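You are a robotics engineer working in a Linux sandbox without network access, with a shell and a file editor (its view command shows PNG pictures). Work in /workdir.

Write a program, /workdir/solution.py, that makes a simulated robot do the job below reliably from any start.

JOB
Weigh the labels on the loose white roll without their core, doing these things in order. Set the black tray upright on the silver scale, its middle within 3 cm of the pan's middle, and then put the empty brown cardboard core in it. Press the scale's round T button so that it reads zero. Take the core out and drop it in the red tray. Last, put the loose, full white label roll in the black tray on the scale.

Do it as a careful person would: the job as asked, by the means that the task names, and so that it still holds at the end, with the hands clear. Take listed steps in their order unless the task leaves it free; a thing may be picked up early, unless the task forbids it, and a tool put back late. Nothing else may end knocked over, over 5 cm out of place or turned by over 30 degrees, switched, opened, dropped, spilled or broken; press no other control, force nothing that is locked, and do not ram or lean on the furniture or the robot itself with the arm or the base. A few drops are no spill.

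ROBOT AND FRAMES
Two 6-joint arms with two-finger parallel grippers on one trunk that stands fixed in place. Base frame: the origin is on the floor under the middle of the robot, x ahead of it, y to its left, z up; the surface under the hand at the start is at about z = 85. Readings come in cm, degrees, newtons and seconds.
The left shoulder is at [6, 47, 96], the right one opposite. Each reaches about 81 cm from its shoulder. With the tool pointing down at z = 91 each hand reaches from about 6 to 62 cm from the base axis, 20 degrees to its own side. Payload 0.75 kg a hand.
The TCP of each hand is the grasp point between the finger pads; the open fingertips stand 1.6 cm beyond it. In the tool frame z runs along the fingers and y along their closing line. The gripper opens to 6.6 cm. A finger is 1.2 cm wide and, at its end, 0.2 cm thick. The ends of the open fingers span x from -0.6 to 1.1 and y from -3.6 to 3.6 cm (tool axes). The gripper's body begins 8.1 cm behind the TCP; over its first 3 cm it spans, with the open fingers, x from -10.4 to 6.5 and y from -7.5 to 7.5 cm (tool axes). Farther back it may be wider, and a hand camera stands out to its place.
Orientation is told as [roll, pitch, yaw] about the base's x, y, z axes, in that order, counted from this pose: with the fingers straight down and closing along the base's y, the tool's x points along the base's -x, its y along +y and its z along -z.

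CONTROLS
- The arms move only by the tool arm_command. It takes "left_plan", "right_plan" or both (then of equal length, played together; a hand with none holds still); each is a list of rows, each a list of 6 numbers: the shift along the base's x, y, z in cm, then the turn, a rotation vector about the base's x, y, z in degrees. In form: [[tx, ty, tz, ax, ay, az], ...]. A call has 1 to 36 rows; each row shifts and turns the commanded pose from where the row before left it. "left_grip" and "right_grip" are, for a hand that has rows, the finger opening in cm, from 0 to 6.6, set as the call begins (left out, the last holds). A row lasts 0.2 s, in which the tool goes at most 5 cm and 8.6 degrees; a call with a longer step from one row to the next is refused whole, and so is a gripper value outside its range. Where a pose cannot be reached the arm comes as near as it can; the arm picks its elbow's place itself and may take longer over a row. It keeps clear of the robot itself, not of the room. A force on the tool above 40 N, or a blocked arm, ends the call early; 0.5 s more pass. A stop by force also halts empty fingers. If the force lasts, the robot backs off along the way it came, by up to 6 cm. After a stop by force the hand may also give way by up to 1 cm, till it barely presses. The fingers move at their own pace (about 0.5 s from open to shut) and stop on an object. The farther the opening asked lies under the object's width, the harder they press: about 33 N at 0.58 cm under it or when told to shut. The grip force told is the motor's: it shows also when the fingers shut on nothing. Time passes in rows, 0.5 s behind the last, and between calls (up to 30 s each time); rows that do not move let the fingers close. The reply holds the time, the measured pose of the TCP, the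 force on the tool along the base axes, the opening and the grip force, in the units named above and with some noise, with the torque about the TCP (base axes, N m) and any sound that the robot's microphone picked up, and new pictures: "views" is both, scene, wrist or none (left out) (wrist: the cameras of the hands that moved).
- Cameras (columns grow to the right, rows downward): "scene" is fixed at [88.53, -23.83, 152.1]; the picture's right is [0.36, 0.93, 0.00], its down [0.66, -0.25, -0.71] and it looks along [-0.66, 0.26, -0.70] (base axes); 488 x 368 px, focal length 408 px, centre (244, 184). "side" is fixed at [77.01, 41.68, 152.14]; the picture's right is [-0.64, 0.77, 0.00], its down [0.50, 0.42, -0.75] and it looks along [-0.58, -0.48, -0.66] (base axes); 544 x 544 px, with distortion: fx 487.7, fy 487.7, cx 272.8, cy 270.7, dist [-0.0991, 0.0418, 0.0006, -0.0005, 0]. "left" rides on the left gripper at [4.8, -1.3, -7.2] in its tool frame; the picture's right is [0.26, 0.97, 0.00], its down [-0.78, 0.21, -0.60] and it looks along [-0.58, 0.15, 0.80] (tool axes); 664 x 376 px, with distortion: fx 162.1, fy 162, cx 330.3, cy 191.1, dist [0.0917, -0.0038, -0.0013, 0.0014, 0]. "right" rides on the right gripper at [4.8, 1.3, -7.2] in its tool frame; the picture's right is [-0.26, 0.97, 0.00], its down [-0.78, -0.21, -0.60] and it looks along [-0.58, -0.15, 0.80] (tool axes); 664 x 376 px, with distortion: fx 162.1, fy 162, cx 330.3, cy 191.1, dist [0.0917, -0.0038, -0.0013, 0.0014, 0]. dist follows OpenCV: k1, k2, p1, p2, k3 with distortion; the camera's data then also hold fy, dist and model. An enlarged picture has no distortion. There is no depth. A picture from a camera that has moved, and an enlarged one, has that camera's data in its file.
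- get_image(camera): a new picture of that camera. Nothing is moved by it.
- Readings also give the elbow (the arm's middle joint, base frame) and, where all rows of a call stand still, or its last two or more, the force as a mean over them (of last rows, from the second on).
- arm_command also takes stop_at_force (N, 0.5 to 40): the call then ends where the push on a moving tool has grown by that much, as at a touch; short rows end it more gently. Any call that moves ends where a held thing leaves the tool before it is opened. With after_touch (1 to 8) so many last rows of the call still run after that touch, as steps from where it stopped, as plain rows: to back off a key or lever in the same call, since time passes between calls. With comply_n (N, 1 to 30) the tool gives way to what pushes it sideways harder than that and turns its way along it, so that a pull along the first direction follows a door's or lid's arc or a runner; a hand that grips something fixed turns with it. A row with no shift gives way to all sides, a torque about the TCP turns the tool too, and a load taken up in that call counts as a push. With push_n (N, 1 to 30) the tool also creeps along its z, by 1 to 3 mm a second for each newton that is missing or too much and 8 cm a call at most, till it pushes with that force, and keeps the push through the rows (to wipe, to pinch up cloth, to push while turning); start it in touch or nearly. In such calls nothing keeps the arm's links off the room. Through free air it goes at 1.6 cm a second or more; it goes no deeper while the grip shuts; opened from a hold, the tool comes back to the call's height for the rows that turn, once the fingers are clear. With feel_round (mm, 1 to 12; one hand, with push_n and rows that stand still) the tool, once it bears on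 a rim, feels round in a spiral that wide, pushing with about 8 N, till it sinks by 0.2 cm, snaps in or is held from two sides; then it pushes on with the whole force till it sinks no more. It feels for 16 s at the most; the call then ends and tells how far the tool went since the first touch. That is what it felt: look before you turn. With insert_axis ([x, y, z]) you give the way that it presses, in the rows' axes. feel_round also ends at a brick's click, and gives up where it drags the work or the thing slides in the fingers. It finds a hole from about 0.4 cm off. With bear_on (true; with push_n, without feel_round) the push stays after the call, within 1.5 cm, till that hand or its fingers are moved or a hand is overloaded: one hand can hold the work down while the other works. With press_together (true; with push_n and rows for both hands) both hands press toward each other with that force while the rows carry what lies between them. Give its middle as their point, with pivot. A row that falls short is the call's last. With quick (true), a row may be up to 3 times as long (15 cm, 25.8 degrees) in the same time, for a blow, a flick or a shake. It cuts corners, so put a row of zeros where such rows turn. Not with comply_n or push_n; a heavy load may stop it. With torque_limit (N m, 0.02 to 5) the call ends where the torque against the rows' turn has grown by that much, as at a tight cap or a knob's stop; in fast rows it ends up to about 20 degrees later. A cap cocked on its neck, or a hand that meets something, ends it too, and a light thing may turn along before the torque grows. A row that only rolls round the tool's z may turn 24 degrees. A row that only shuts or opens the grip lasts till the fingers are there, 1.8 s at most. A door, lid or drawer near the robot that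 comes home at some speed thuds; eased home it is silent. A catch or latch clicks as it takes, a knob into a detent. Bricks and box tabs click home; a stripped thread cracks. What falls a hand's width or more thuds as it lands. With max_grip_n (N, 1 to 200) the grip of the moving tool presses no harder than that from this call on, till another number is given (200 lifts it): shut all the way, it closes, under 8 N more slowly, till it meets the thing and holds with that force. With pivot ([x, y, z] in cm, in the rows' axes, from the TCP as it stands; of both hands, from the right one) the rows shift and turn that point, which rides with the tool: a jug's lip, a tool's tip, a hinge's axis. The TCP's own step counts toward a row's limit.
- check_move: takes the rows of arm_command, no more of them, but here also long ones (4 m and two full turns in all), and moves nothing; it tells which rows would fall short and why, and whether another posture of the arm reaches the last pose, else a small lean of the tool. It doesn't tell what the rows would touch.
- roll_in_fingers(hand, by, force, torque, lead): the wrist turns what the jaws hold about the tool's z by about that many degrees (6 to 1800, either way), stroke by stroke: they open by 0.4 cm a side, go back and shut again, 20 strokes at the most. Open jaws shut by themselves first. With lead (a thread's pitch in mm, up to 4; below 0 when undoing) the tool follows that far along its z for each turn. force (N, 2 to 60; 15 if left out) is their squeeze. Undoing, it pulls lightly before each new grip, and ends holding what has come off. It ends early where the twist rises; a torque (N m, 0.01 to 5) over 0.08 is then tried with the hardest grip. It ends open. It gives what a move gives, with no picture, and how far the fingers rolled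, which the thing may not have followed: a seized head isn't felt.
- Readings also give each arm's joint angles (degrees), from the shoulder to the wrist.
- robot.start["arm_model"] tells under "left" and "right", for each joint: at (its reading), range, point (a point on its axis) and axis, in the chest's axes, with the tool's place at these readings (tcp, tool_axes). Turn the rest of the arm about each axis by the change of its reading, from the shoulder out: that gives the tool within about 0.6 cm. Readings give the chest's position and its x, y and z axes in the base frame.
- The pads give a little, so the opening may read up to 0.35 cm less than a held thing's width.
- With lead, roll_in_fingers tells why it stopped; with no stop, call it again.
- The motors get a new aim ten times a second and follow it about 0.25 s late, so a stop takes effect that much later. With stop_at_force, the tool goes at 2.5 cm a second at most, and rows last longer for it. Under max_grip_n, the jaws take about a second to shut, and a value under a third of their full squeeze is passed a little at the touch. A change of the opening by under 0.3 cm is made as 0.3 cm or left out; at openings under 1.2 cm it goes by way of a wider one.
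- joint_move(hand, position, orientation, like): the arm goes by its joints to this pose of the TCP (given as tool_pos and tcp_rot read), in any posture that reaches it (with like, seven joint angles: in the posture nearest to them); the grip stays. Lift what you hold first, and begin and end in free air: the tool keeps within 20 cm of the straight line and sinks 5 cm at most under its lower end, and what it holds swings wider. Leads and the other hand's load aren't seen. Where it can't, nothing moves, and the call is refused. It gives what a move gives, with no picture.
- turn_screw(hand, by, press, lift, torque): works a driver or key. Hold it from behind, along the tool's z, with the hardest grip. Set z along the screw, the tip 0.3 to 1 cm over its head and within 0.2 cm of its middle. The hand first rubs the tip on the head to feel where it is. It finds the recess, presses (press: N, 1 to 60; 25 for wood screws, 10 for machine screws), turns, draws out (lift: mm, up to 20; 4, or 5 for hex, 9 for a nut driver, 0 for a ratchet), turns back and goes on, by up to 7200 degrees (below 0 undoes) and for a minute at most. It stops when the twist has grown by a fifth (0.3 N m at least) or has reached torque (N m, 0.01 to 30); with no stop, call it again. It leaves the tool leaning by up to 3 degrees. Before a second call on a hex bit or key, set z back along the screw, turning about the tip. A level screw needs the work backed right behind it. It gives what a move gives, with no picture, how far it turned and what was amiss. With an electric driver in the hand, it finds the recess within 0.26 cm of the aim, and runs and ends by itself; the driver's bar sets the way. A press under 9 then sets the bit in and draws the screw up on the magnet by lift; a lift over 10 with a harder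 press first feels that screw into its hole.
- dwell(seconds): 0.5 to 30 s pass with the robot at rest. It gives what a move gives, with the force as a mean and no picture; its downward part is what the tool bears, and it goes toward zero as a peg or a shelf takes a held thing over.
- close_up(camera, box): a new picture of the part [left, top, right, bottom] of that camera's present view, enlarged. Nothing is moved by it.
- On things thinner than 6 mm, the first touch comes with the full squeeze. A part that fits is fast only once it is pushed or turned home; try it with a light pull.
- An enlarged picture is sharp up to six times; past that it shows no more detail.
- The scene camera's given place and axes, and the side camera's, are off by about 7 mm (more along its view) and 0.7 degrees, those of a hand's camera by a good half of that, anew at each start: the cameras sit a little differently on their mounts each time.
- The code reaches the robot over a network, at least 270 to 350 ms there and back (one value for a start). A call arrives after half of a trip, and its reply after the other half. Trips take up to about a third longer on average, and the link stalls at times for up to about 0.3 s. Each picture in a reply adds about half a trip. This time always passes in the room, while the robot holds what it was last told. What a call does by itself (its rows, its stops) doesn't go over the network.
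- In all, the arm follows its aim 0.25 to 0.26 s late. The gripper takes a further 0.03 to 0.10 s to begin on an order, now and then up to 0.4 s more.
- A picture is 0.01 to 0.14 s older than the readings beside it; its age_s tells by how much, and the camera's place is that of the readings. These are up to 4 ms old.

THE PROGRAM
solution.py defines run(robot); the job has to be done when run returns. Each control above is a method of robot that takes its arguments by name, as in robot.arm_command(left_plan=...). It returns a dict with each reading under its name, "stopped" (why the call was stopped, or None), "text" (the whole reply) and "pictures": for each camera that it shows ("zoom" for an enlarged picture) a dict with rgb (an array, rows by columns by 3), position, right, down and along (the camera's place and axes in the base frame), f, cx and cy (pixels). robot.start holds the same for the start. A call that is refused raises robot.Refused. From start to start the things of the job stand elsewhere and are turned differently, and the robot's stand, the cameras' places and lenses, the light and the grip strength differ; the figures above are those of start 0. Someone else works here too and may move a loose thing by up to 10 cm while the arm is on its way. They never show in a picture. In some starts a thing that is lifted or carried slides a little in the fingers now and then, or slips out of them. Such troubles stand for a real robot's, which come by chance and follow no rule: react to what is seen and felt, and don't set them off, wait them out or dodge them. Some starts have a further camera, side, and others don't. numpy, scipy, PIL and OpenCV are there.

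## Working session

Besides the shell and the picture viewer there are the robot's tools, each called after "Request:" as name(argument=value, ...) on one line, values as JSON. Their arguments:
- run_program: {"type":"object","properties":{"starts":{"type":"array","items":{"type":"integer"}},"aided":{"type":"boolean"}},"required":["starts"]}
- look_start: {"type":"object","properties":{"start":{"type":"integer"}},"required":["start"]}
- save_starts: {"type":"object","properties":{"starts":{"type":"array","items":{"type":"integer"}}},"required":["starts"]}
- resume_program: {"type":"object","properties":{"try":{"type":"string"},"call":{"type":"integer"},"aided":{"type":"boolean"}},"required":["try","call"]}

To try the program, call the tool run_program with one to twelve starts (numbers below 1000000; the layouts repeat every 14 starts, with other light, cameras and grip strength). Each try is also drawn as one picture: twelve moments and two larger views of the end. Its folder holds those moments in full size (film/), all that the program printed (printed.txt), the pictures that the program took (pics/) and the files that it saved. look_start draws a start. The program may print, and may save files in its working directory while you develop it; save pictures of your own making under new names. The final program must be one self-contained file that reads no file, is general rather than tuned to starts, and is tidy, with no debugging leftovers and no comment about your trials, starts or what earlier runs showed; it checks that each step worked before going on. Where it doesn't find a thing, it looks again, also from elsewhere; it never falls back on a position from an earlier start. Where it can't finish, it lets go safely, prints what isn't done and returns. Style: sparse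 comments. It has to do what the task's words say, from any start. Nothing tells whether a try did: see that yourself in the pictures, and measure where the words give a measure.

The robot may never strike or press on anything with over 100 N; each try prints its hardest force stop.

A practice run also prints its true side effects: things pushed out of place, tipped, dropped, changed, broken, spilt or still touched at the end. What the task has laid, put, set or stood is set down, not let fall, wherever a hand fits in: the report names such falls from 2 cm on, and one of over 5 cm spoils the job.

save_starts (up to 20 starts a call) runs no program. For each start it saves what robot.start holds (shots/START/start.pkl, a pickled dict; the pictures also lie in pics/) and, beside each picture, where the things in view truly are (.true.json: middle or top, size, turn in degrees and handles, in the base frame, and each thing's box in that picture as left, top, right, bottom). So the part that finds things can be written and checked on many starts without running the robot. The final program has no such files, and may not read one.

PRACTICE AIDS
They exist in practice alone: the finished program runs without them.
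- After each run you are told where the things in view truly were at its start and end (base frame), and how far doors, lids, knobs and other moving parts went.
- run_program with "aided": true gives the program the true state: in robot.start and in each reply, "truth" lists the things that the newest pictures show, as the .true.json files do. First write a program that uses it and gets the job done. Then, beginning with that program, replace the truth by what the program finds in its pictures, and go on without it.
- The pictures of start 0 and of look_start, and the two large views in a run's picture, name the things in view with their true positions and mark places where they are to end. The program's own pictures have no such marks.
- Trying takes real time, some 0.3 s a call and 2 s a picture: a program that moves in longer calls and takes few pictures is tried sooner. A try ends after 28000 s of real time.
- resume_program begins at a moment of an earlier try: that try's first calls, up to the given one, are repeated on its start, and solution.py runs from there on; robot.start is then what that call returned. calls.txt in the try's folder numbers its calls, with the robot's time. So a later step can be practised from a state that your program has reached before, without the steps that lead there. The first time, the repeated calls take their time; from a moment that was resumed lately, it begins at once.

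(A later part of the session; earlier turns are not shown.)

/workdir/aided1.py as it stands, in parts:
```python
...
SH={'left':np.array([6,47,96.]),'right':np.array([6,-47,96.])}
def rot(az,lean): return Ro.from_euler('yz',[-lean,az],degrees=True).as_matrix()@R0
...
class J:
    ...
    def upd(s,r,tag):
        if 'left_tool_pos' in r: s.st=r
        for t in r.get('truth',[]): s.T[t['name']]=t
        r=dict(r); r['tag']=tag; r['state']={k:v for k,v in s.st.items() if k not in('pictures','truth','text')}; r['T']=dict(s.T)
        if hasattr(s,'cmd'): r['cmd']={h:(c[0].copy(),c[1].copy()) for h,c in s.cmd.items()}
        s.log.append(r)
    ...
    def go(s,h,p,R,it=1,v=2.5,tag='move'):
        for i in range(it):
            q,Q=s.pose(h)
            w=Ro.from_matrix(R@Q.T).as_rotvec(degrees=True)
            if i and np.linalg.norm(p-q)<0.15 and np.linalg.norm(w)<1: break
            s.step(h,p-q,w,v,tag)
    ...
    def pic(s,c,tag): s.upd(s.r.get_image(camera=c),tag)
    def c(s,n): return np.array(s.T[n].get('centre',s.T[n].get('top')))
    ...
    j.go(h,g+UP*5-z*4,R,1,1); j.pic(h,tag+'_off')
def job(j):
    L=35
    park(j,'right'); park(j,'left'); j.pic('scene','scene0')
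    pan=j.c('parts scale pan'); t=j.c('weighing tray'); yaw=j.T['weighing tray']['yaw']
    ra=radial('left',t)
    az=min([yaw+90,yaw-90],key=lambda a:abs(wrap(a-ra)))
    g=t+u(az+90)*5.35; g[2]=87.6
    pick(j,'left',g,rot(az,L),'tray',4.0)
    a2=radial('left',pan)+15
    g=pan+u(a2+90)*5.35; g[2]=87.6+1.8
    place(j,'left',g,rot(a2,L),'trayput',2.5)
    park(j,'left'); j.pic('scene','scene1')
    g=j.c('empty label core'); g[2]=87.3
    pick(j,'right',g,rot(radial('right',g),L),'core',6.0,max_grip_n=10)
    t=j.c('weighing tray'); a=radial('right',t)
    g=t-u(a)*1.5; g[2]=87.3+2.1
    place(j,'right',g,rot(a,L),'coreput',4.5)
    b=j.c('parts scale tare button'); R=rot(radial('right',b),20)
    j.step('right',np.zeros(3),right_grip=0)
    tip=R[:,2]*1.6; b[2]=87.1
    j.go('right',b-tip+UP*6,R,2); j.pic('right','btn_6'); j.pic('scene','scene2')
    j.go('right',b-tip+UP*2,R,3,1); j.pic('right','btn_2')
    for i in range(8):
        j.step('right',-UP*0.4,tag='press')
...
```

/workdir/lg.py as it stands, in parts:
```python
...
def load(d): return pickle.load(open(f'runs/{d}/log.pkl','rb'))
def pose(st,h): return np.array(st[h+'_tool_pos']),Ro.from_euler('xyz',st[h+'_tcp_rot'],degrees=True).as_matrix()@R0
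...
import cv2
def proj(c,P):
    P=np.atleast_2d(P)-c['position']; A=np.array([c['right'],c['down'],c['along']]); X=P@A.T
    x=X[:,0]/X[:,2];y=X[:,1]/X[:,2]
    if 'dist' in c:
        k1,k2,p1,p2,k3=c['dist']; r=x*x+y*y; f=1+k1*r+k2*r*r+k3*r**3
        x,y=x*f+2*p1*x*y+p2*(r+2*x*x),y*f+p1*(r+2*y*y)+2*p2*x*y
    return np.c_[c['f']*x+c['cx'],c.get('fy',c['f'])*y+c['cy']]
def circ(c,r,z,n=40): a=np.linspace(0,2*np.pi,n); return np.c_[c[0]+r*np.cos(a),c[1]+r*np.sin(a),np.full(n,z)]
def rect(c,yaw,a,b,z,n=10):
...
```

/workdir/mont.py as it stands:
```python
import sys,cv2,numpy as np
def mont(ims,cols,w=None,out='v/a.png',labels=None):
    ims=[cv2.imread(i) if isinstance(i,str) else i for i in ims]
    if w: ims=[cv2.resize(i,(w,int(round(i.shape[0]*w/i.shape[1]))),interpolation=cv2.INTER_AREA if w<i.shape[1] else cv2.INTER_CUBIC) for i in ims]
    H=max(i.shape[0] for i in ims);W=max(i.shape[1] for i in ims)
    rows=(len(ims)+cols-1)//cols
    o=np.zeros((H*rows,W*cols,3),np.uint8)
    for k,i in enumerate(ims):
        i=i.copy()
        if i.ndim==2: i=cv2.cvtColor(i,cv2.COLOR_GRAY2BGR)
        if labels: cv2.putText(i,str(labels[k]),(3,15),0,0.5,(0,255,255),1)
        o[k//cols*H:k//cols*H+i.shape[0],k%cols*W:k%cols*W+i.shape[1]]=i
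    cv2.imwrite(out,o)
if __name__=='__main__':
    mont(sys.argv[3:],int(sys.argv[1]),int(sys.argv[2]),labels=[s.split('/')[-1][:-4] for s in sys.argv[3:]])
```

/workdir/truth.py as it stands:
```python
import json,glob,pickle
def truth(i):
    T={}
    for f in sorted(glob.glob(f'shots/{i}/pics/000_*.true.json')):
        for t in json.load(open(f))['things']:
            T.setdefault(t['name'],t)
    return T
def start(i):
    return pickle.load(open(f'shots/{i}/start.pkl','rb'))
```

View /workdir/v/a.png

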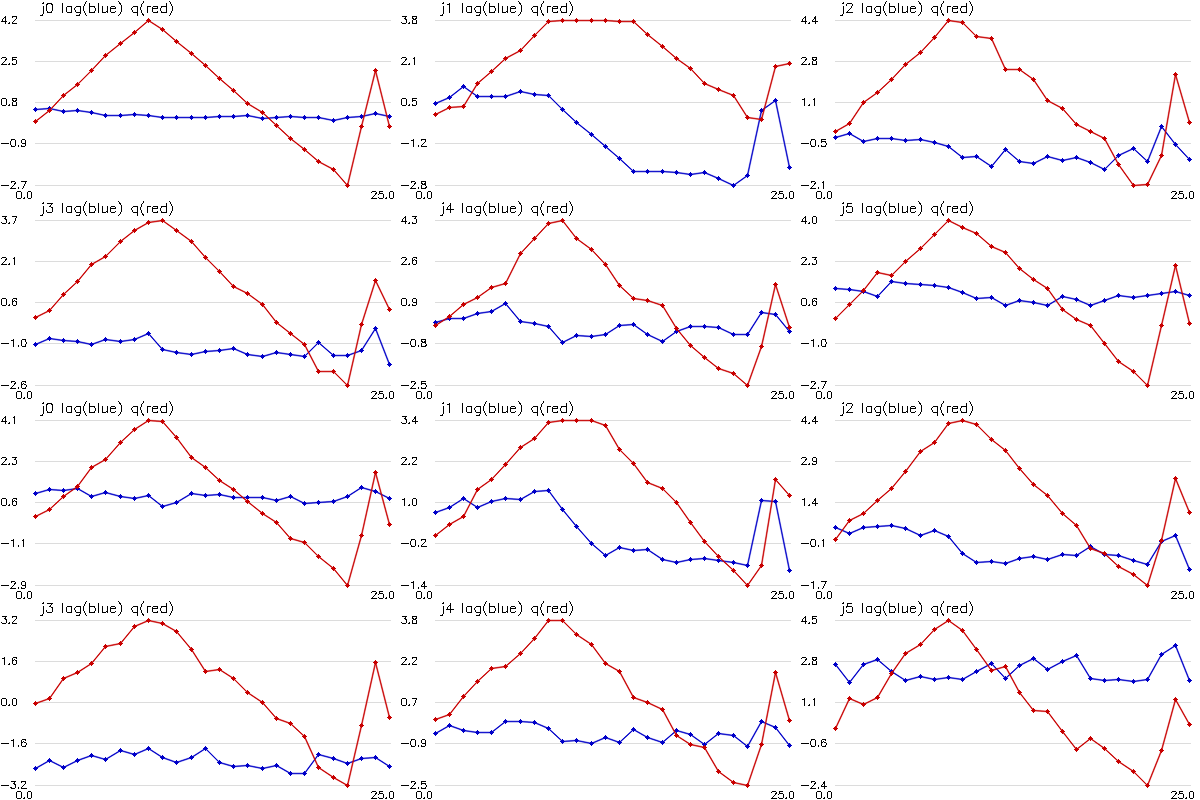

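```bash
cd /workdir; python3 -c "
from lg import *
L=load('003_start0')
for r in L:
    t=r['tag']
    if '_' not in t: continue
    n,h={'tray':('weighing tray','left'),'core':('empty label core','right'),'roll':('spare label roll','left'),'btn_':(None,None)}[t[:4]]
    if n and t.split('_')[1] in('0','shut','lift','4','2','open') and not (t.split('_')[0] in ('tray','core','roll','core2') and t[-1]=='2'):
        T=[x for x in r['truth'] if x['name']==n]
        if T:
            p,R=pose(r['state'],h); d=np.array(T[0]['centre'])-p
            az=np.arctan2(R[1,2],R[0,2]); Z=Ro.from_euler('z',-az).apply(d)
            print(t,T[0]['centre'],'fwd,left,up',Z,'yaw-az',round(T[0]['yaw']-np.degrees(az)),'tilt',T[0]['tilt'],r['state'][h+'_finger_gap'])
print([ (r['tag'],len(r.get('truth',[]))) for r in L[10:22]])
"
```

```text
tray_0 [38.4, 23.0, 86.1] fwd,left,up [ 0.03 -5.35 -1.49] yaw-az -90 tilt 0 3.99
tray_shut [38.8, 23.1, 86.2] fwd,left,up [ 0.18 -5.04 -1.3 ] yaw-az -88 tilt 1 0.17
tray_lift [38.4, 23.1, 89.8] fwd,left,up [ 0.22 -5.11 -1.24] yaw-az -88 tilt 2 0.17
trayput_4 [53.8, 1.2, 92.2] fwd,left,up [-0.01 -4.89 -1.6 ] yaw-az -90 tilt 1 0.17
trayput_2 [55.3, 0.2, 89.9] fwd,left,up [ 0.14 -4.9  -1.51] yaw-az -89 tilt 1 0.17
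trayput_0 [55.2, 0.4, 88.0] fwd,left,up [ 0.14 -4.9  -1.54] yaw-az -88 tilt 1 0.17
trayput_open [55.2, 0.4, 87.9] fwd,left,up [ 0.21 -4.9  -1.64] yaw-az -88 tilt 0 2.48
core_0 [42.1, -27.3, 86.3] fwd,left,up [-0.07  0.05 -1.01] yaw-az 133 tilt 0 5.98
core_shut [41.5, -26.7, 86.3] fwd,left,up [-0.53  0.89 -1.12] yaw-az 131 tilt 0 2.55
core_lift [41.1, -27.2, 89.7] fwd,left,up [-0.58  0.64 -1.05] yaw-az 131 tilt 2 2.55
coreput_4 [52.0, -1.4, 92.3] fwd,left,up [-0.31  0.58 -1.19] yaw-az 128 tilt 2 2.55
coreput_2 [53.2, -0.2, 90.1] fwd,left,up [-0.34  0.67 -1.21] yaw-az 128 tilt 1 2.52
coreput_0 [53.2, -0.1, 88.5] fwd,left,up [-0.39  0.66 -1.14] yaw-az 130 tilt 0 2.55
coreput_open [52.7, 0.4, 88.5] fwd,left,up [-0.4   1.51 -1.19] yaw-az 129 tilt 1 4.51
core2_0 [43.3, -6.8, 88.3] fwd,left,up [-0.49 -0.35 -1.07] yaw-az 122 tilt 7 5.0
core2_shut [42.2, -6.4, 88.2] fwd,left,up [-1.19  0.72 -1.22] yaw-az 118 tilt 8 2.2
core2_lift [42.0, -6.7, 90.9] fwd,left,up [-1.26  0.59 -1.12] yaw-az 118 tilt 6 2.2
coredrop_4 [29.2, -19.2, 91.7] fwd,left,up [-1.23  0.58 -1.39] yaw-az 119 tilt 9 2.2
coredrop_2 [30.6, -18.1, 88.6] fwd,left,up [-1.31  0.65 -1.19] yaw-az 120 tilt 4 2.17
coredrop_0 [30.0, -17.9, 88.5] fwd,left,up [-1.76  0.84 -0.11] yaw-az 122 tilt 6 2.06
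coredrop_open [29.1, -18.1, 88.5] fwd,left,up [-2.48  1.37  0.11] yaw-az 117 tilt 16 3.39
roll_0 [30.7, 1.0, 86.3] fwd,left,up [-0.06 -0.06 -1.01] yaw-az 52 tilt 0 6.61
roll_shut [31.2, 1.3, 86.3] fwd,left,up [-0.18  0.53 -1.07] yaw-az 52 tilt 0 4.72
roll_lift [30.8, 1.4, 89.2] fwd,left,up [-0.17  0.43 -1.04] yaw-az 53 tilt 2 4.72
rollput_4 [51.4, 0.6, 92.5] fwd,left,up [-0.11  0.39 -1.14] yaw-az 52 tilt 1 4.72
rollput_2 [52.8, -0.5, 90.4] fwd,left,up [-0.08  0.46 -1.11] yaw-az 52 tilt 1 4.72
rollput_0 [52.6, -0.4, 88.5] fwd,left,up [-0.02  0.48 -1.08] yaw-az 52 tilt 1 4.72
rollput_open [52.6, -0.4, 88.5] fwd,left,up [ 0.02  0.44 -1.08] yaw-az 52 tilt 0 6.02
[('move', 16), ('move', 16), ('move', 16), ('tray_2', 16), ('move', 16), ('move', 16), ('tray_0', 16), ('grip', 16), ('dwell', 16), ('tray_shut', 16), ('move', 16), ('tray_lift', 16)]
```

```bash
cd /workdir; python3 -c "
from lg import *
from mont import mont
L=load('003_start0')
tags=['core_shut','coreput_0','coreput_open','coreput_off','core2_0','core2_shut']
ims=[]
for t in tags:
    r=[r for r in L if r['tag']==t][0]; c=list(r['pictures'].values())[0]
    im=c['rgb'][90:250,230:430,::-1]; im=(255*(im/255.)**0.5).astype(np.uint8)
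    ims.append(cv2.resize(im,None,fx=2.5,fy=2.5,interpolation=cv2.INTER_CUBIC))
mont(ims,3,labels=tags)
for r in L[66:75]: print(r['tag'],[ (x['centre'],x['tilt']) for x in r.get('truth',[]) if x['name'] in('empty label core','weighing tray')],r['state']['right_tool_pos'],r['state']['right_finger_gap'],r['state']['right_gripper_force'])
"
```

```text
move [([54.9, 0.6, 87.9], 0), ([53.2, -0.1, 88.5], 0)] [53.94, -0.3, 89.64] 2.55 8.4
coreput_0 [([54.9, 0.6, 87.9], 0), ([53.2, -0.1, 88.5], 0)] [53.94, -0.3, 89.64] 2.55 8.4
grip [([54.4, 1.1, 88.1], 2), ([52.7, 0.4, 88.6], 2)] [54.04, -0.41, 89.7] 4.48 0.0
dwell [([54.4, 1.1, 88.0], 1), ([52.7, 0.4, 88.6], 1)] [54.04, -0.41, 89.69] 4.51 0.0
coreput_open [([54.4, 1.1, 88.0], 1), ([52.7, 0.4, 88.5], 1)] [54.04, -0.41, 89.69] 4.51 0.0
move [([52.9, -0.1, 87.9], 0), ([51.2, -0.9, 88.5], 0)] [51.89, -2.13, 91.1] 4.51 0.1
coreput_off [([52.9, -0.1, 87.9], 0), ([51.2, -0.9, 88.5], 0)] [51.89, -2.13, 91.1] 4.51 0.1
move [([52.9, -0.1, 87.9], 0), ([51.8, -1.4, 88.5], 0)] [51.73, -2.29, 91.03] 2.73 9.2
move [([52.4, -0.6, 87.9], 0), ([44.6, -5.3, 92.7], 7)] [44.55, -5.64, 95.29] 2.73 8.9
```

View /workdir/v/a.png

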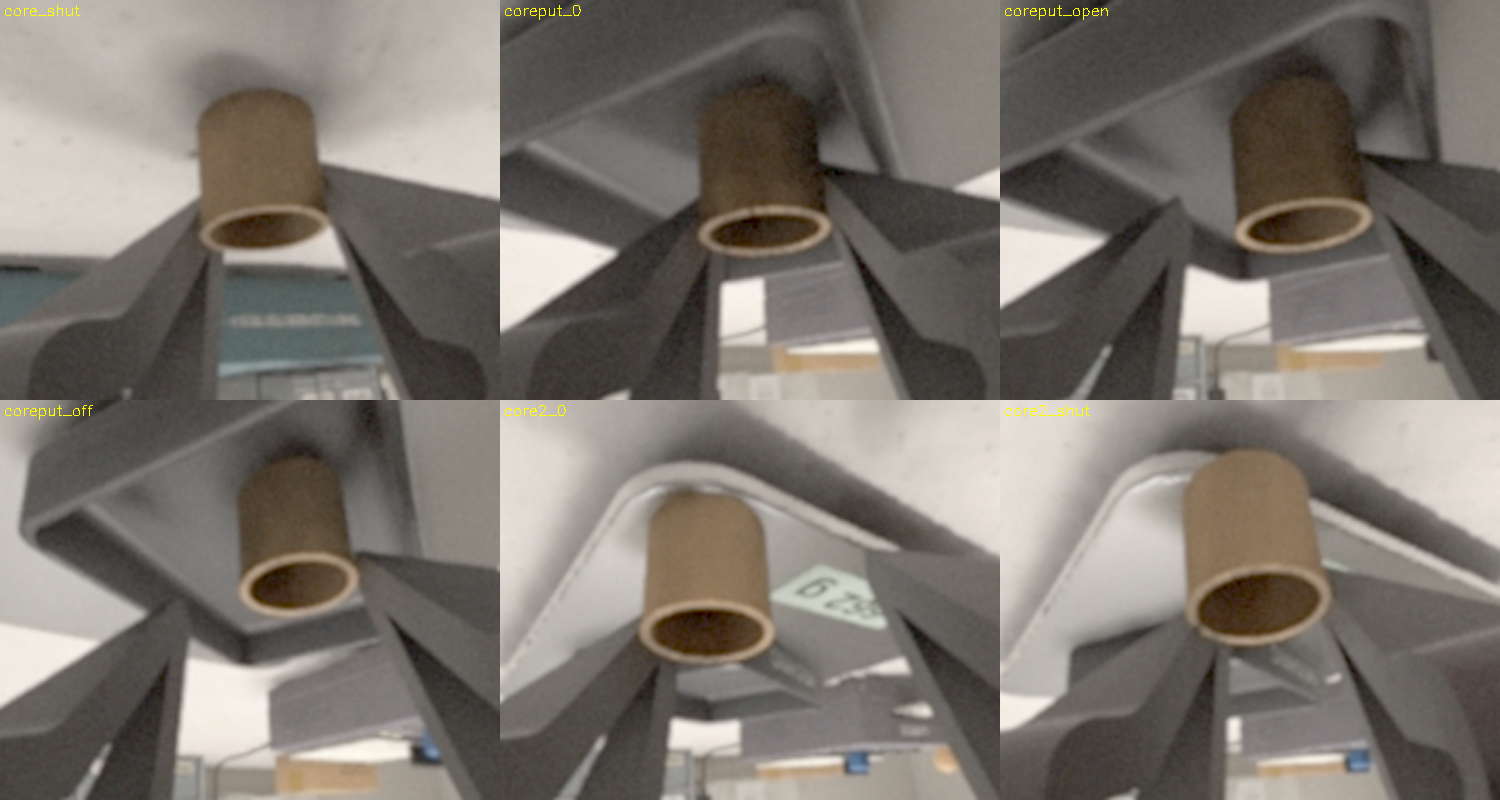

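```bash
cd /workdir; python3 - <<'E'
src=open('aided1.py').read()
head=src[:src.index('def job(j):')]
l=open('lg.py').read(); pr=l[l.index('def proj'):l.index('def circ')]
job='''
def job(j):
    for h,s in (('left',1),('right',-1)):
        j.go(h,np.array([30,s*36,100.]),rot(s*20,0),tag='park')
    j.pic('scene','scene0')
    for cam in ('scene',):
        c=j.r.start['pictures'][cam]
        for n,w in (('weighing tray',9),('reject tray',9),('empty label core',6),('spare label roll',6),('parts scale tare button',10),('parts scale',17)):
            p=j.c(n); uv=proj(c,p)[0]; k=c['f']/((p-c['position'])@c['along'])*w
            b=[max(0,uv[0]-k),max(0,uv[1]-k*.75),min(488,uv[0]+k),min(368,uv[1]+k*.75)]
            j.upd(j.r.close_up(camera=cam,box=[int(x) for x in b]),'z_'+n)
    for g in (6.6,4.5,2.5,0):
        j.upd(j.r.arm_command(left_plan=[[0]*6]*4,right_plan=[[0]*6]*4,left_grip=g,right_grip=g,views='wrist'),'gap')
        if g in(6.6,0):
            for h in SH: j.upd(j.r.close_up(camera=h,box=[220,110,440,235]),'zgap_'+h)
'''
open('solution.py','w').write(head+pr+job)
E
```

```text
(no output)
```

Request:
run_program(starts=[4,9,15], aided=true)

```text
start 4: the program ran to its end; ended at 21 s after 17 calls; force stops 0; side effects: none; picture: runs/005_start4/film.png
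truly, at the start (base frame, cm): weighing tray middle [33.5, 20.1, 86.1], turned -69.0 degrees; parts scale pan top [49.8, 0.0, 86.8], turned -90.0 degrees; empty label core middle [29.0, -5.2, 86.3], turned -39.0 degrees; parts scale tare button middle [39.4, -5.5, 86.9], slid to -0.0 (shut 0.0, open 0.2); reject tray middle [29.0, -14.0, 86.1], turned -90.0 degrees; spare label roll middle [32.2, 9.3, 86.3], turned 7.0 degrees; 1000 microfarad 16 volt radial capacitor middle [29.0, -11.4, 86.0], turned 0.0 degrees; 1000 microfarad 16 volt radial capacitor middle [29.0, -14.0, 86.0], turned 8.0 degrees; 1000 microfarad 16 volt radial capacitor middle [29.0, -16.6, 86.0], turned 16.0 degrees; tester cover middle [51.4, -17.8, 92.0], turned to -0.0 degrees (shut 0.0, open 100.0); parts scale middle [48.0, 0.0, 85.9], turned -90.0 degrees; tester start key middle [50.8, -26.5, 90.2], slid to -0.0 (shut 0.0, open 0.2); printer switch middle [53.3, 16.7, 91.3], slid to 0.0 (shut 0.0, open 1.4); tester switch middle [50.5, -31.3, 90.8], slid to 0.0 (shut 0.0, open 1.4); print key middle [53.1, 23.5, 90.7], slid to -0.0 (shut 0.0, open 0.2); tester dial middle [56.8, -27.5, 90.9], turned to 0.0 degrees (shut 0.0, open 120.0)
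truly, at the end (base frame, cm): weighing tray middle [33.5, 20.1, 86.1], turned -69.0 degrees; parts scale pan top [49.8, 0.0, 86.8], turned -90.0 degrees; empty label core middle [29.0, -5.2, 86.3], turned -39.0 degrees; parts scale tare button middle [39.4, -5.5, 86.9], slid to -0.0 (shut 0.0, open 0.2); reject tray middle [29.0, -14.0, 86.1], turned -90.0 degrees; spare label roll middle [32.2, 9.3, 86.3], turned 7.0 degrees; tester switch middle [50.5, -31.3, 90.8], slid to 0.0 (shut 0.0, open 1.4); 1000 microfarad 16 volt radial capacitor middle [29.0, -16.6, 86.0], turned 16.0 degrees; tester start key middle [50.8, -26.5, 90.2], slid to -0.0 (shut 0.0, open 0.2); 1000 microfarad 16 volt radial capacitor middle [29.0, -14.0, 86.0], turned 8.0 degrees; print key middle [53.1, 23.5, 90.7], slid to -0.0 (shut 0.0, open 0.2); 1000 microfarad 16 volt radial capacitor middle [29.0, -11.4, 86.0], turned 0.0 degrees; tester cover middle [51.4, -17.8, 92.0], turned to -0.0 degrees (shut 0.0, open 100.0); tester dial middle [56.8, -27.5, 90.9], turned to 0.0 degrees (shut 0.0, open 120.0); printer switch middle [53.3, 16.7, 91.3], slid to 0.0 (shut 0.0, open 1.4); capacitor tester middle [56.0, -24.0, 90.0], turned -90.0 degrees
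truly, parts that move: parts scale tare button slides from 0 (shut) to 2 (open) mm: -0 at the start, -0 to -0 on the way, -0 at the end; tester cover turns from 0 (shut) to 100 (open) degrees: -0 at the start, -0 to -0 on the way, -0 at the end; tester start key slides from 0 (shut) to 2 (open) mm: -0 at the start, -0 to -0 on the way, -0 at the end; printer switch slides from 0 (shut) to 14 (open) mm: 0 at the start, 0 to 0 on the way, 0 at the end; tester switch slides from 0 (shut) to 14 (open) mm: 0 at the start, 0 to 0 on the way, 0 at the end; print key slides from 0 (shut) to 2 (open) mm: -0 at the start, -0 to -0 on the way, -0 at the end; tester dial turns from 0 (shut) to 120 (open) degrees: 0 at the start, 0 to 0 on the way, 0 at the end

start 9: the program ran to its end; ended at 20 s after 17 calls; force stops 0; side effects: none; picture: runs/005_start9/film.png
truly, at the start (base frame, cm): weighing tray middle [38.0, 18.0, 86.1], turned -90.0 degrees; parts scale pan top [49.8, 0.0, 86.8], turned -90.0 degrees; empty label core middle [33.8, -23.8, 86.3], turned -58.0 degrees; parts scale tare button middle [39.4, -5.5, 86.9], slid to -0.0 (shut 0.0, open 0.2); reject tray middle [29.0, -14.0, 86.1], turned -90.0 degrees; spare label roll middle [29.9, 21.5, 86.3], turned -100.0 degrees; 1000 microfarad 16 volt radial capacitor middle [29.0, -14.0, 86.0], turned 8.0 degrees; 1000 microfarad 16 volt radial capacitor middle [29.0, -11.4, 86.0], turned 0.0 degrees; 1000 microfarad 16 volt radial capacitor middle [29.0, -16.6, 86.0], turned 16.0 degrees; tester cover middle [51.4, -17.8, 92.0], turned to -0.0 degrees (shut 0.0, open 100.0); tester start key middle [50.8, -26.5, 90.2], slid to -0.0 (shut 0.0, open 0.2); parts scale middle [48.0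, 0.0, 85.9], turned -90.0 degrees; tester switch middle [50.5, -31.3, 90.8], slid to 0.0 (shut 0.0, open 1.4); printer switch middle [53.3, 16.7, 91.3], slid to 0.0 (shut 0.0, open 1.4); tester dial middle [56.8, -27.5, 90.9], turned to 0.0 degrees (shut 0.0, open 120.0); capacitor tester middle [56.0, -24.0, 90.0], turned -90.0 degrees
truly, at the end (base frame, cm): weighing tray middle [38.0, 18.0, 86.1], turned -90.0 degrees; parts scale pan top [49.8, 0.0, 86.8], turned -90.0 degrees; empty label core middle [33.8, -23.8, 86.3], turned -58.0 degrees; parts scale tare button middle [39.4, -5.5, 86.9], slid to -0.0 (shut 0.0, open 0.2); reject tray middle [29.0, -14.0, 86.1], turned -90.0 degrees; spare label roll middle [29.9, 21.5, 86.3], turned -100.0 degrees; tester switch middle [50.5, -31.3, 90.8], slid to 0.0 (shut 0.0, open 1.4); 1000 microfarad 16 volt radial capacitor middle [29.0, -16.6, 86.0], turned 16.0 degrees; tester start key middle [50.8, -26.5, 90.2], slid to -0.0 (shut 0.0, open 0.2); 1000 microfarad 16 volt radial capacitor middle [29.0, -14.0, 86.0], turned 8.0 degrees; print key middle [53.1, 23.5, 90.7], slid to -0.0 (shut 0.0, open 0.2); 1000 microfarad 16 volt radial capacitor middle [29.0, -11.4, 86.0], turned 0.0 degrees; tester cover middle [51.4, -17.8, 92.0], turned to -0.0 degrees (shut 0.0, open 100.0); tester dial middle [56.8, -27.5, 90.9], turned to 0.0 degrees (shut 0.0, open 120.0); printer switch middle [53.3, 16.7, 91.3], slid to 0.0 (shut 0.0, open 1.4); capacitor tester middle [56.0, -24.0, 90.0], turned -90.0 degrees
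truly, parts that move: parts scale tare button slides from 0 (shut) to 2 (open) mm: -0 at the start, -0 to -0 on the way, -0 at the end; tester cover turns from 0 (shut) to 100 (open) degrees: -0 at the start, -0 to -0 on the way, -0 at the end; tester start key slides from 0 (shut) to 2 (open) mm: -0 at the start, -0 to -0 on the way, -0 at the end; tester switch slides from 0 (shut) to 14 (open) mm: 0 at the start, 0 to 0 on the way, 0 at the end; printer switch slides from 0 (shut) to 14 (open) mm: 0 at the start, 0 to 0 on the way, 0 at the end; tester dial turns from 0 (shut) to 120 (open) degrees: 0 at the start, 0 to 0 on the way, 0 at the end; print key slides from 0 (shut) to 2 (open) mm: -0 at the start, -0 to -0 on the way, -0 at the end

start 15: the program ran to its end; ended at 21 s after 17 calls; force stops 0; side effects: none; picture: runs/005_start15/film.png
truly, at the start (base frame, cm): weighing tray middle [31.1, 21.0, 86.1], turned -115.0 degrees; parts scale pan top [49.8, 0.0, 86.8], turned -90.0 degrees; empty label core middle [43.2, -20.7, 86.3], turned -16.0 degrees; parts scale tare button middle [39.4, -5.5, 86.9], slid to -0.0 (shut 0.0, open 0.2); reject tray middle [29.0, -14.0, 86.1], turned -90.0 degrees; spare label roll middle [23.6, 0.7, 86.3], turned 70.0 degrees; 1000 microfarad 16 volt radial capacitor middle [29.0, -11.4, 86.0], turned 0.0 degrees; 1000 microfarad 16 volt radial capacitor middle [29.0, -14.0, 86.0], turned 8.0 degrees; 1000 microfarad 16 volt radial capacitor middle [29.0, -16.6, 86.0], turned 16.0 degrees; printer switch middle [53.3, 16.7, 91.3], slid to 0.0 (shut 0.0, open 1.4); tester cover middle [51.4, -17.8, 92.0], turned to -0.0 degrees (shut 0.0, open 100.0); parts scale middle [48.0, 0.0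, 85.9], turned -90.0 degrees; print key middle [53.1, 23.5, 90.7], slid to -0.0 (shut 0.0, open 0.2); tester start key middle [50.8, -26.5, 90.2], slid to -0.0 (shut 0.0, open 0.2); tester switch middle [50.5, -31.3, 90.8], slid to 0.0 (shut 0.0, open 1.4); label printer middle [56.1, 20.0, 87.7], turned -90.0 degrees
truly, at the end (base frame, cm): weighing tray middle [31.1, 21.0, 86.1], turned -115.0 degrees; parts scale pan top [49.8, 0.0, 86.8], turned -90.0 degrees; empty label core middle [43.2, -20.7, 86.3], turned -16.0 degrees; parts scale tare button middle [39.4, -5.5, 86.9], slid to -0.0 (shut 0.0, open 0.2); reject tray middle [29.0, -14.0, 86.1], turned -90.0 degrees; spare label roll middle [23.6, 0.7, 86.3], turned 70.0 degrees; tester switch middle [50.5, -31.3, 90.8], slid to 0.0 (shut 0.0, open 1.4); 1000 microfarad 16 volt radial capacitor middle [29.0, -16.6, 86.0], turned 16.0 degrees; tester start key middle [50.8, -26.5, 90.2], slid to -0.0 (shut 0.0, open 0.2); 1000 microfarad 16 volt radial capacitor middle [29.0, -14.0, 86.0], turned 8.0 degrees; print key middle [53.1, 23.5, 90.7], slid to -0.0 (shut 0.0, open 0.2); 1000 microfarad 16 volt radial capacitor middle [29.0, -11.4, 86.0], turned 0.0 degrees; tester cover middle [51.4, -17.8, 92.0], turned to -0.0 degrees (shut 0.0, open 100.0); tester dial middle [56.8, -27.5, 90.9], turned to 0.0 degrees (shut 0.0, open 120.0); printer switch middle [53.3, 16.7, 91.3], slid to 0.0 (shut 0.0, open 1.4); capacitor tester middle [56.0, -24.0, 90.0], turned -90.0 degrees
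truly, parts that move: parts scale tare button slides from 0 (shut) to 2 (open) mm: -0 at the start, -0 to -0 on the way, -0 at the end; printer switch slides from 0 (shut) to 14 (open) mm: 0 at the start, 0 to 0 on the way, 0 at the end; tester cover turns from 0 (shut) to 100 (open) degrees: -0 at the start, -0 to -0 on the way, -0 at the end; print key slides from 0 (shut) to 2 (open) mm: -0 at the start, -0 to -0 on the way, -0 at the end; tester start key slides from 0 (shut) to 2 (open) mm: -0 at the start, -0 to -0 on the way, -0 at the end; tester switch slides from 0 (shut) to 14 (open) mm: 0 at the start, 0 to 0 on the way, 0 at the end; printer lid turns from 0 (shut) to 100 (open) degrees: -0 at the start, -0 to -0 on the way, -0 at the end; tester dial turns from 0 (shut) to 120 (open) degrees: 0 at the start, 0 to 0 on the way, 0 at the end
```

```bash
cd /workdir; python3 -c "
from lg import *
from mont import mont
ims=[]
for d in ['005_start4','005_start15']:
  L=load(d)
  for r in L:
    if r['tag'] in('z_weighing tray','z_reject tray','z_spare label roll','z_parts scale'): ims.append(r['pictures']['zoom']['rgb'][...,::-1].copy())
mont(ims,4,w=440)
ims=[]
for d in ['005_start4','005_start9']:
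  L=load(d)
  for r in L:
    if r['tag'] in('zgap_right',): ims.append((255*(r['pictures']['zoom']['rgb'][...,::-1]/255.)**.5).astype(np.uint8))
mont(ims,2,out='v/b.png')
"
```

```text
(no output)
```

View /workdir/v/a.png

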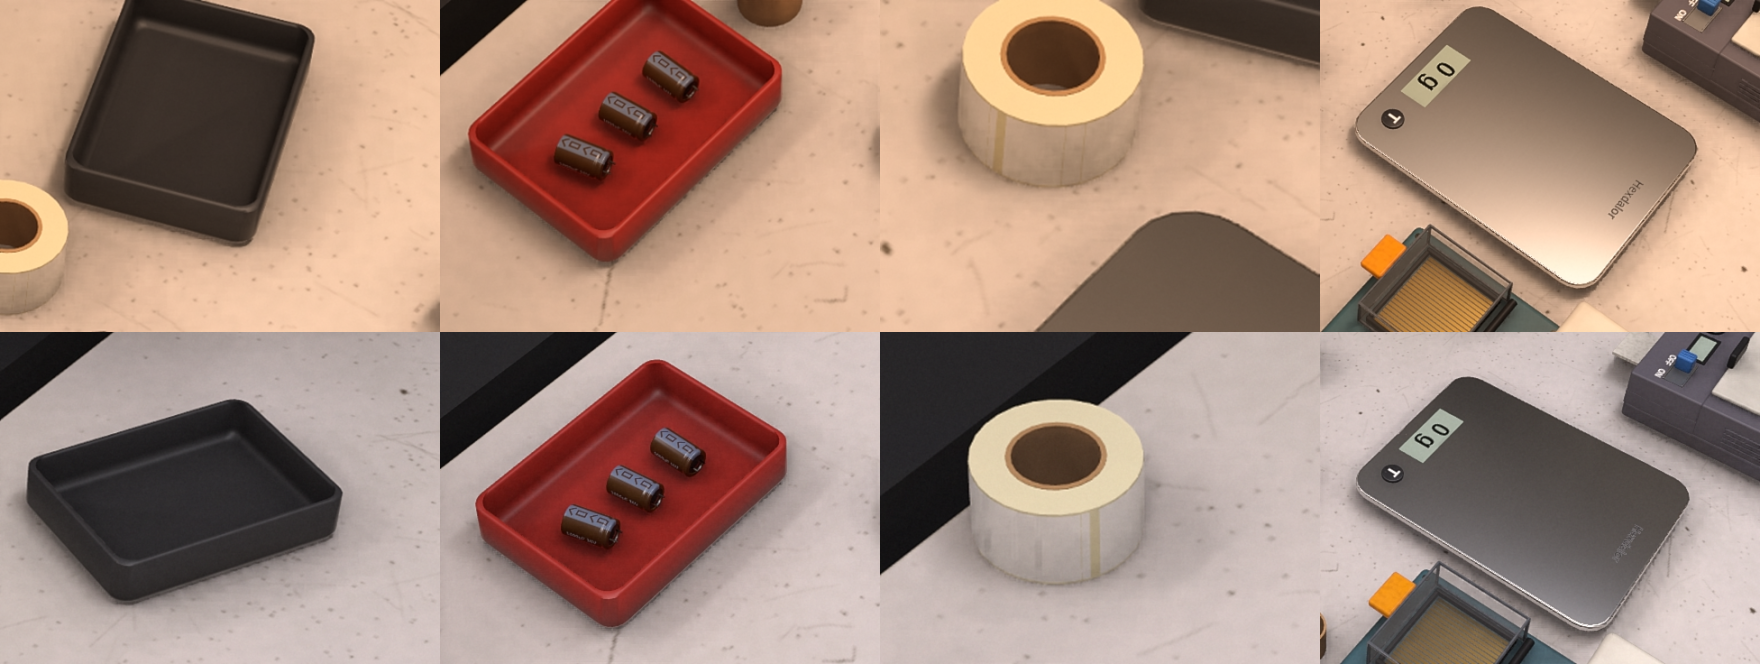

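View /workdir/v/b.png

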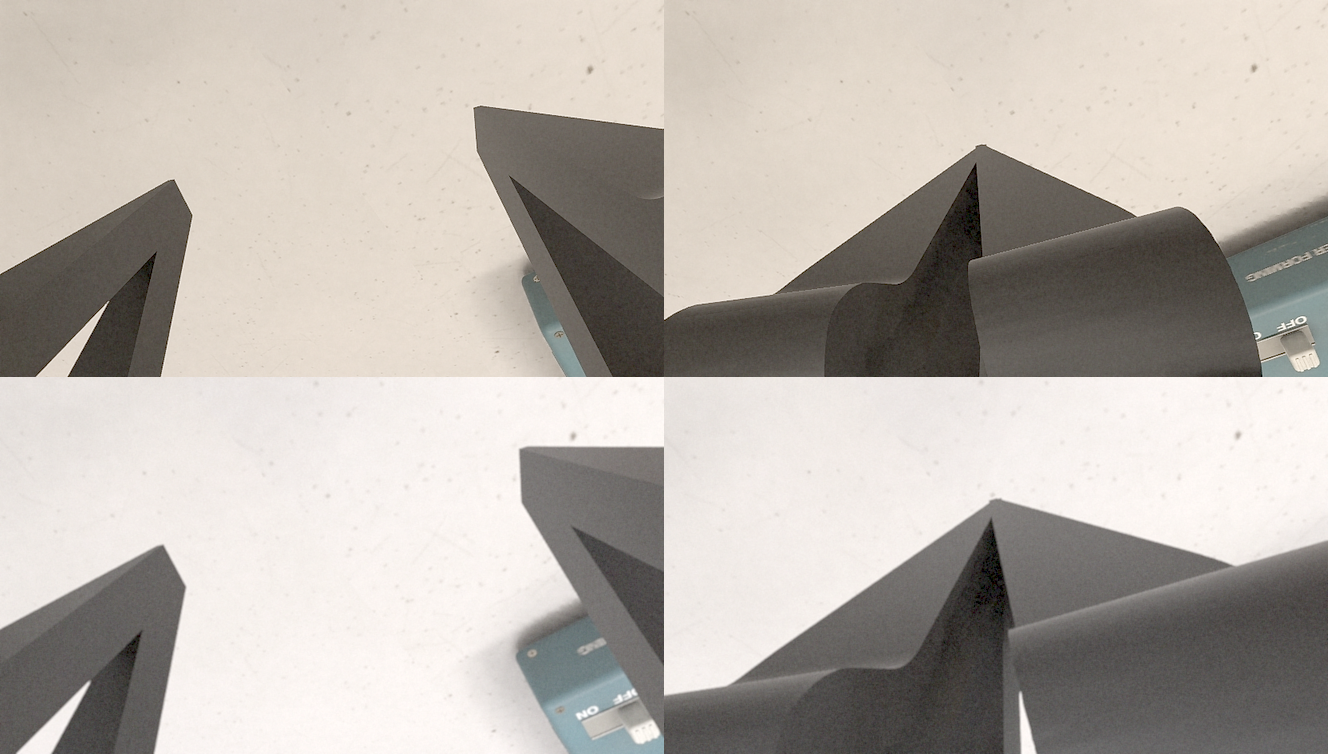

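```bash
cd /workdir; cat > fing.py <<'E'
from lg import *
from scipy.optimize import least_squares
def rays(c,uv):
    K=np.array([[c['f'],0,c['cx']],[0,c.get('fy',c['f']),c['cy']],[0,0,1]])
    n=cv2.undistortPoints(np.float64(uv).reshape(-1,1,2),K,np.array(c.get('dist',[0]*5),float)).reshape(-1,2)
    return np.c_[n,np.ones(len(n))]@np.array([c['right'],c['down'],c['along']])
def toolcam(c,st,h):
    p,R=pose(st,h); d=dict(c); d['position']=R.T@(c['position']-p)
    for k in('right','down','along'): d[k]=R.T@c[k]
    return d
# model: silhouette polyline per finger: back-outer, near corner, far corner, inner back
def model(m,g,s):
    xa,xb,za,zb,t,ox,oy,ix=m
    A=np.array([xa,s*g/2,za]);B=np.array([xb,s*g/2,zb]);A2=A+[0,s*t,0]
    return [(A2,A2+2.2*np.array([ox,s*oy,-1])),(A,B),(B,B+2.5*np.array([ix,0,-1]))]
def edges(c,segs,reach):
    g=cv2.GaussianBlur(c['rgb'].astype(np.float32).mean(2),(0,0),0.6); out=[]
    for k,(a,b) in enumerate(segs):
        t=np.linspace(0.2,0.8,8) if k==1 else np.linspace(0.12,1,10)
        uv=proj(c,a+t[:,None]*(b-a)); d=uv[-1]-uv[0]; d/=np.linalg.norm(d); n=np.array([-d[1],d[0]])
        s=np.arange(-reach,reach+.01,0.25); P=(uv[:,None]+s[None,:,None]*n).astype(np.float32)
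        v=cv2.remap(g,P[...,0],P[...,1],cv2.INTER_CUBIC,borderMode=cv2.BORDER_REPLICATE); G=np.abs(np.gradient(v,axis=1)); i=G.argmax(1)
        ok=np.abs(v[:,0]-v[:,-1])>60
        out.append(P[np.arange(len(t)),i][ok])
    return out
def tips(c):
    g=c['rgb'].mean(2); m=(g<0.45*np.percentile(g,80)).astype(np.uint8); m=cv2.morphologyEx(m,cv2.MORPH_OPEN,np.ones((3,3)))
    n,l,s,_=cv2.connectedComponentsWithStats(m); o=[]
    for sg in(-1,1):
        y,x=np.nonzero(l==l[-1,40 if sg<0 else -2]) if l[-1,40 if sg<0 else -2] else np.nonzero(m[:,:332])
        i=np.argmin(y+sg*x*0.9); o.append([x[i],y[i]])
    return np.array(o,float)
if __name__=='__main__':
    V=[]
    for d in ['005_start4','005_start9','005_start15']:
        L=load(d)
        for h in('left','right'):
            z=[r for r in L if r['tag']=='zgap_'+h][0]; c=toolcam(z['pictures']['zoom'],z['state'],h)
            uv=tips(c); A=np.array([[.6,-3.3,1.6],[.6,3.3,1.6]])
            off=least_squares(lambda o:(proj(c,A-o)-uv).ravel(),np.zeros(3)); print(d,h,off.x,off.fun)
            views=[(c,z['state'][h+'_finger_gap'],3)]+[(toolcam(r['pictures'][h],r['state'],h),r['state'][h+'_finger_gap'],1) for r in L if r['tag']=='gap'][:3]
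            V.append((off.x,views))
    m=np.array([.6,-.6,1.6,1.6,.15,.3,.4,0.0]); offs=np.array([v[0] for v in V]); M=np.array([m,m])
    for reach in (4,3,2,2):
        E=[]
        for i,(_,views) in enumerate(V):
            for c,g,k in views:
                for s in(-1,1):
                    segs=[(a-offs[i],b-offs[i]) for a,b in model(M[(s+1)//2],g,s)]
                    for j,e in enumerate(edges(c,segs,reach*k)):
                        if len(e): r=rays(c,e); E.append((i,c['position'],g,s,j,r/np.linalg.norm(r,axis=1)[:,None],k))
        def res(x):
            MM=x[:16].reshape(2,8); O=x[16:].reshape(-1,3); o=[]
            for i,p,g,s,j,r,k in E:
                a,b=model(MM[(s+1)//2],g,s)[j]; n=np.cross(a-O[i]-p,b-a); o.append(r@n/np.linalg.norm(n)*162*k**.5)
            return np.concatenate(o+[(MM[:,2:4].ravel()-1.6)*100,(MM[:,0]+MM[:,1])*100])
        f=least_squares(res,np.r_[M.ravel(),offs.ravel()],loss='soft_l1',f_scale=.3); M=f.x[:16].reshape(2,8); offs=f.x[16:].reshape(-1,3)
    print(M,offs,np.median(np.abs(f.fun)),sep='\n')
E
python3 fing.py
```

```text
005_start4 left [-0.   -0.17 -0.64] [-0.4   1.62  0.44 -1.78]
005_start4 right [ 0.27  0.27 -1.08] [ 0.05  0.22 -0.05 -0.2 ]
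005_start9 left [-0.04  0.13 -0.23] [-0.34  1.4   0.38 -1.56]
005_start9 right [ 1850501.78  2945691.81 -3933471.21] [-81.5  41.5  81.5 -41.5]
005_start15 left [-0.68  0.23  0.44] [-0.18  0.74  0.2  -0.82]
005_start15 right [-0.34  0.04  0.27] [-0.14 -0.58  0.13  0.52]
[[ 0.49 -0.5   1.6   1.6   0.24  0.21  0.42 -0.14]
 [ 0.48 -0.48  1.6   1.6   0.2   0.2   0.44 -0.2 ]]
[[      -0.11       -0.17       -0.63]
 [       0.17        0.28       -1.1 ]
 [      -0.12        0.15       -0.23]
 [ 1833632.37  2957334.45 -3932688.53]
 [      -0.78        0.23        0.4 ]
 [      -0.44        0.03        0.26]]
0.2431568198657259
```

Request:
save_starts(starts=[20,21,22,23,24,25,26,27,28,29,30,31,32,33,34,35,36,37,38,39])

```text
shots/20: start.pkl, pics/000_scene.true.json, pics/000_right.true.json, pics/000_left.true.json, pics/000_side.true.json
shots/21: start.pkl, pics/000_scene.true.json, pics/000_right.true.json, pics/000_left.true.json, pics/000_side.true.json
shots/22: start.pkl, pics/000_scene.true.json, pics/000_right.true.json, pics/000_left.true.json, pics/000_side.true.json
shots/23: start.pkl, pics/000_scene.true.json, pics/000_right.true.json, pics/000_left.true.json, pics/000_side.true.json
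shots/24: start.pkl, pics/000_scene.true.json, pics/000_right.true.json, pics/000_left.true.json, pics/000_side.true.json
shots/25: start.pkl, pics/000_scene.true.json, pics/000_right.true.json, pics/000_left.true.json, pics/000_side.true.json
shots/26: start.pkl, pics/000_scene.true.json, pics/000_right.true.json, pics/000_left.true.json, pics/000_side.true.json
shots/27: start.pkl, pics/000_scene.true.json, pics/000_right.true.json, pics/000_left.true.json, pics/000_side.true.json
shots/28: start.pkl, pics/000_scene.true.json, pics/000_right.true.json, pics/000_left.true.json, pics/000_side.true.json
shots/29: start.pkl, pics/000_scene.true.json, pics/000_right.true.json, pics/000_left.true.json, pics/000_side.true.json
shots/30: start.pkl, pics/000_scene.true.json, pics/000_right.true.json, pics/000_left.true.json, pics/000_side.true.json
shots/31: start.pkl, pics/000_scene.true.json, pics/000_right.true.json, pics/000_left.true.json, pics/000_side.true.json
shots/32: start.pkl, pics/000_scene.true.json, pics/000_right.true.json, pics/000_left.true.json, pics/000_side.true.json
shots/33: start.pkl, pics/000_scene.true.json, pics/000_right.true.json, pics/000_left.true.json, pics/000_side.true.json
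shots/34: start.pkl, pics/000_scene.true.json, pics/000_right.true.json, pics/000_left.true.json, pics/000_side.true.json
shots/35: start.pkl, pics/000_scene.true.json, pics/000_right.true.json, pics/000_left.true.json, pics/000_side.true.json
shots/36: start.pkl, pics/000_scene.true.json, pics/000_right.true.json, pics/000_left.true.json, pics/000_side.true.json
shots/37: start.pkl, pics/000_scene.true.json, pics/000_right.true.json, pics/000_left.true.json, pics/000_side.true.json
shots/38: start.pkl, pics/000_scene.true.json, pics/000_right.true.json, pics/000_left.true.json, pics/000_side.true.json
shots/39: start.pkl, pics/000_scene.true.json, pics/000_right.true.json, pics/000_left.true.json, pics/000_side.true.json
```

Request:
save_starts(starts=[40,41,42,43,44,45,46,47,48,49,50,51,52,53,54,55,56,57,58,59])

```text
shots/40: start.pkl, pics/000_scene.true.json, pics/000_right.true.json, pics/000_left.true.json, pics/000_side.true.json
shots/41: start.pkl, pics/000_scene.true.json, pics/000_right.true.json, pics/000_left.true.json, pics/000_side.true.json
shots/42: start.pkl, pics/000_scene.true.json, pics/000_right.true.json, pics/000_left.true.json, pics/000_side.true.json
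shots/43: start.pkl, pics/000_scene.true.json, pics/000_right.true.json, pics/000_left.true.json, pics/000_side.true.json
shots/44: start.pkl, pics/000_scene.true.json, pics/000_right.true.json, pics/000_left.true.json, pics/000_side.true.json
shots/45: start.pkl, pics/000_scene.true.json, pics/000_right.true.json, pics/000_left.true.json, pics/000_side.true.json
shots/46: start.pkl, pics/000_scene.true.json, pics/000_right.true.json, pics/000_left.true.json, pics/000_side.true.json
shots/47: start.pkl, pics/000_scene.true.json, pics/000_right.true.json, pics/000_left.true.json, pics/000_side.true.json
shots/48: start.pkl, pics/000_scene.true.json, pics/000_right.true.json, pics/000_left.true.json, pics/000_side.true.json
shots/49: start.pkl, pics/000_scene.true.json, pics/000_right.true.json, pics/000_left.true.json, pics/000_side.true.json
shots/50: start.pkl, pics/000_scene.true.json, pics/000_right.true.json, pics/000_left.true.json, pics/000_side.true.json
shots/51: start.pkl, pics/000_scene.true.json, pics/000_right.true.json, pics/000_left.true.json, pics/000_side.true.json
shots/52: start.pkl, pics/000_scene.true.json, pics/000_right.true.json, pics/000_left.true.json, pics/000_side.true.json
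shots/53: start.pkl, pics/000_scene.true.json, pics/000_right.true.json, pics/000_left.true.json, pics/000_side.true.json
shots/54: start.pkl, pics/000_scene.true.json, pics/000_right.true.json, pics/000_left.true.json, pics/000_side.true.json
shots/55: start.pkl, pics/000_scene.true.json, pics/000_right.true.json, pics/000_left.true.json, pics/000_side.true.json
shots/56: start.pkl, pics/000_scene.true.json, pics/000_right.true.json, pics/000_left.true.json, pics/000_side.true.json
shots/57: start.pkl, pics/000_scene.true.json, pics/000_right.true.json, pics/000_left.true.json, pics/000_side.true.json
shots/58: start.pkl, pics/000_scene.true.json, pics/000_right.true.json, pics/000_left.true.json, pics/000_side.true.json
shots/59: start.pkl, pics/000_scene.true.json, pics/000_right.true.json, pics/000_left.true.json, pics/000_side.true.json
```

```bash
cd /workdir; python3 -c "
from lg import *
from truth import *
from mont import mont
ims=[];lab=[]
for i in range(20,60):
    s=start(i); ims.append(s['pictures']['scene']['rgb'][...,::-1].copy()); lab.append(str(i)+('' if 'side' in s['pictures'] else ' noside'))
mont(ims,8,w=244,labels=lab)
print([ (i,s) for i in range(60) for s in [start(i)['pictures']['scene']] if 'dist' in s or s['rgb'].shape!=(368,488,3)][:1])
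print([i for i in range(60) if 'side' not in start(i)['pictures']])
"
```

```text
[]
[]
```

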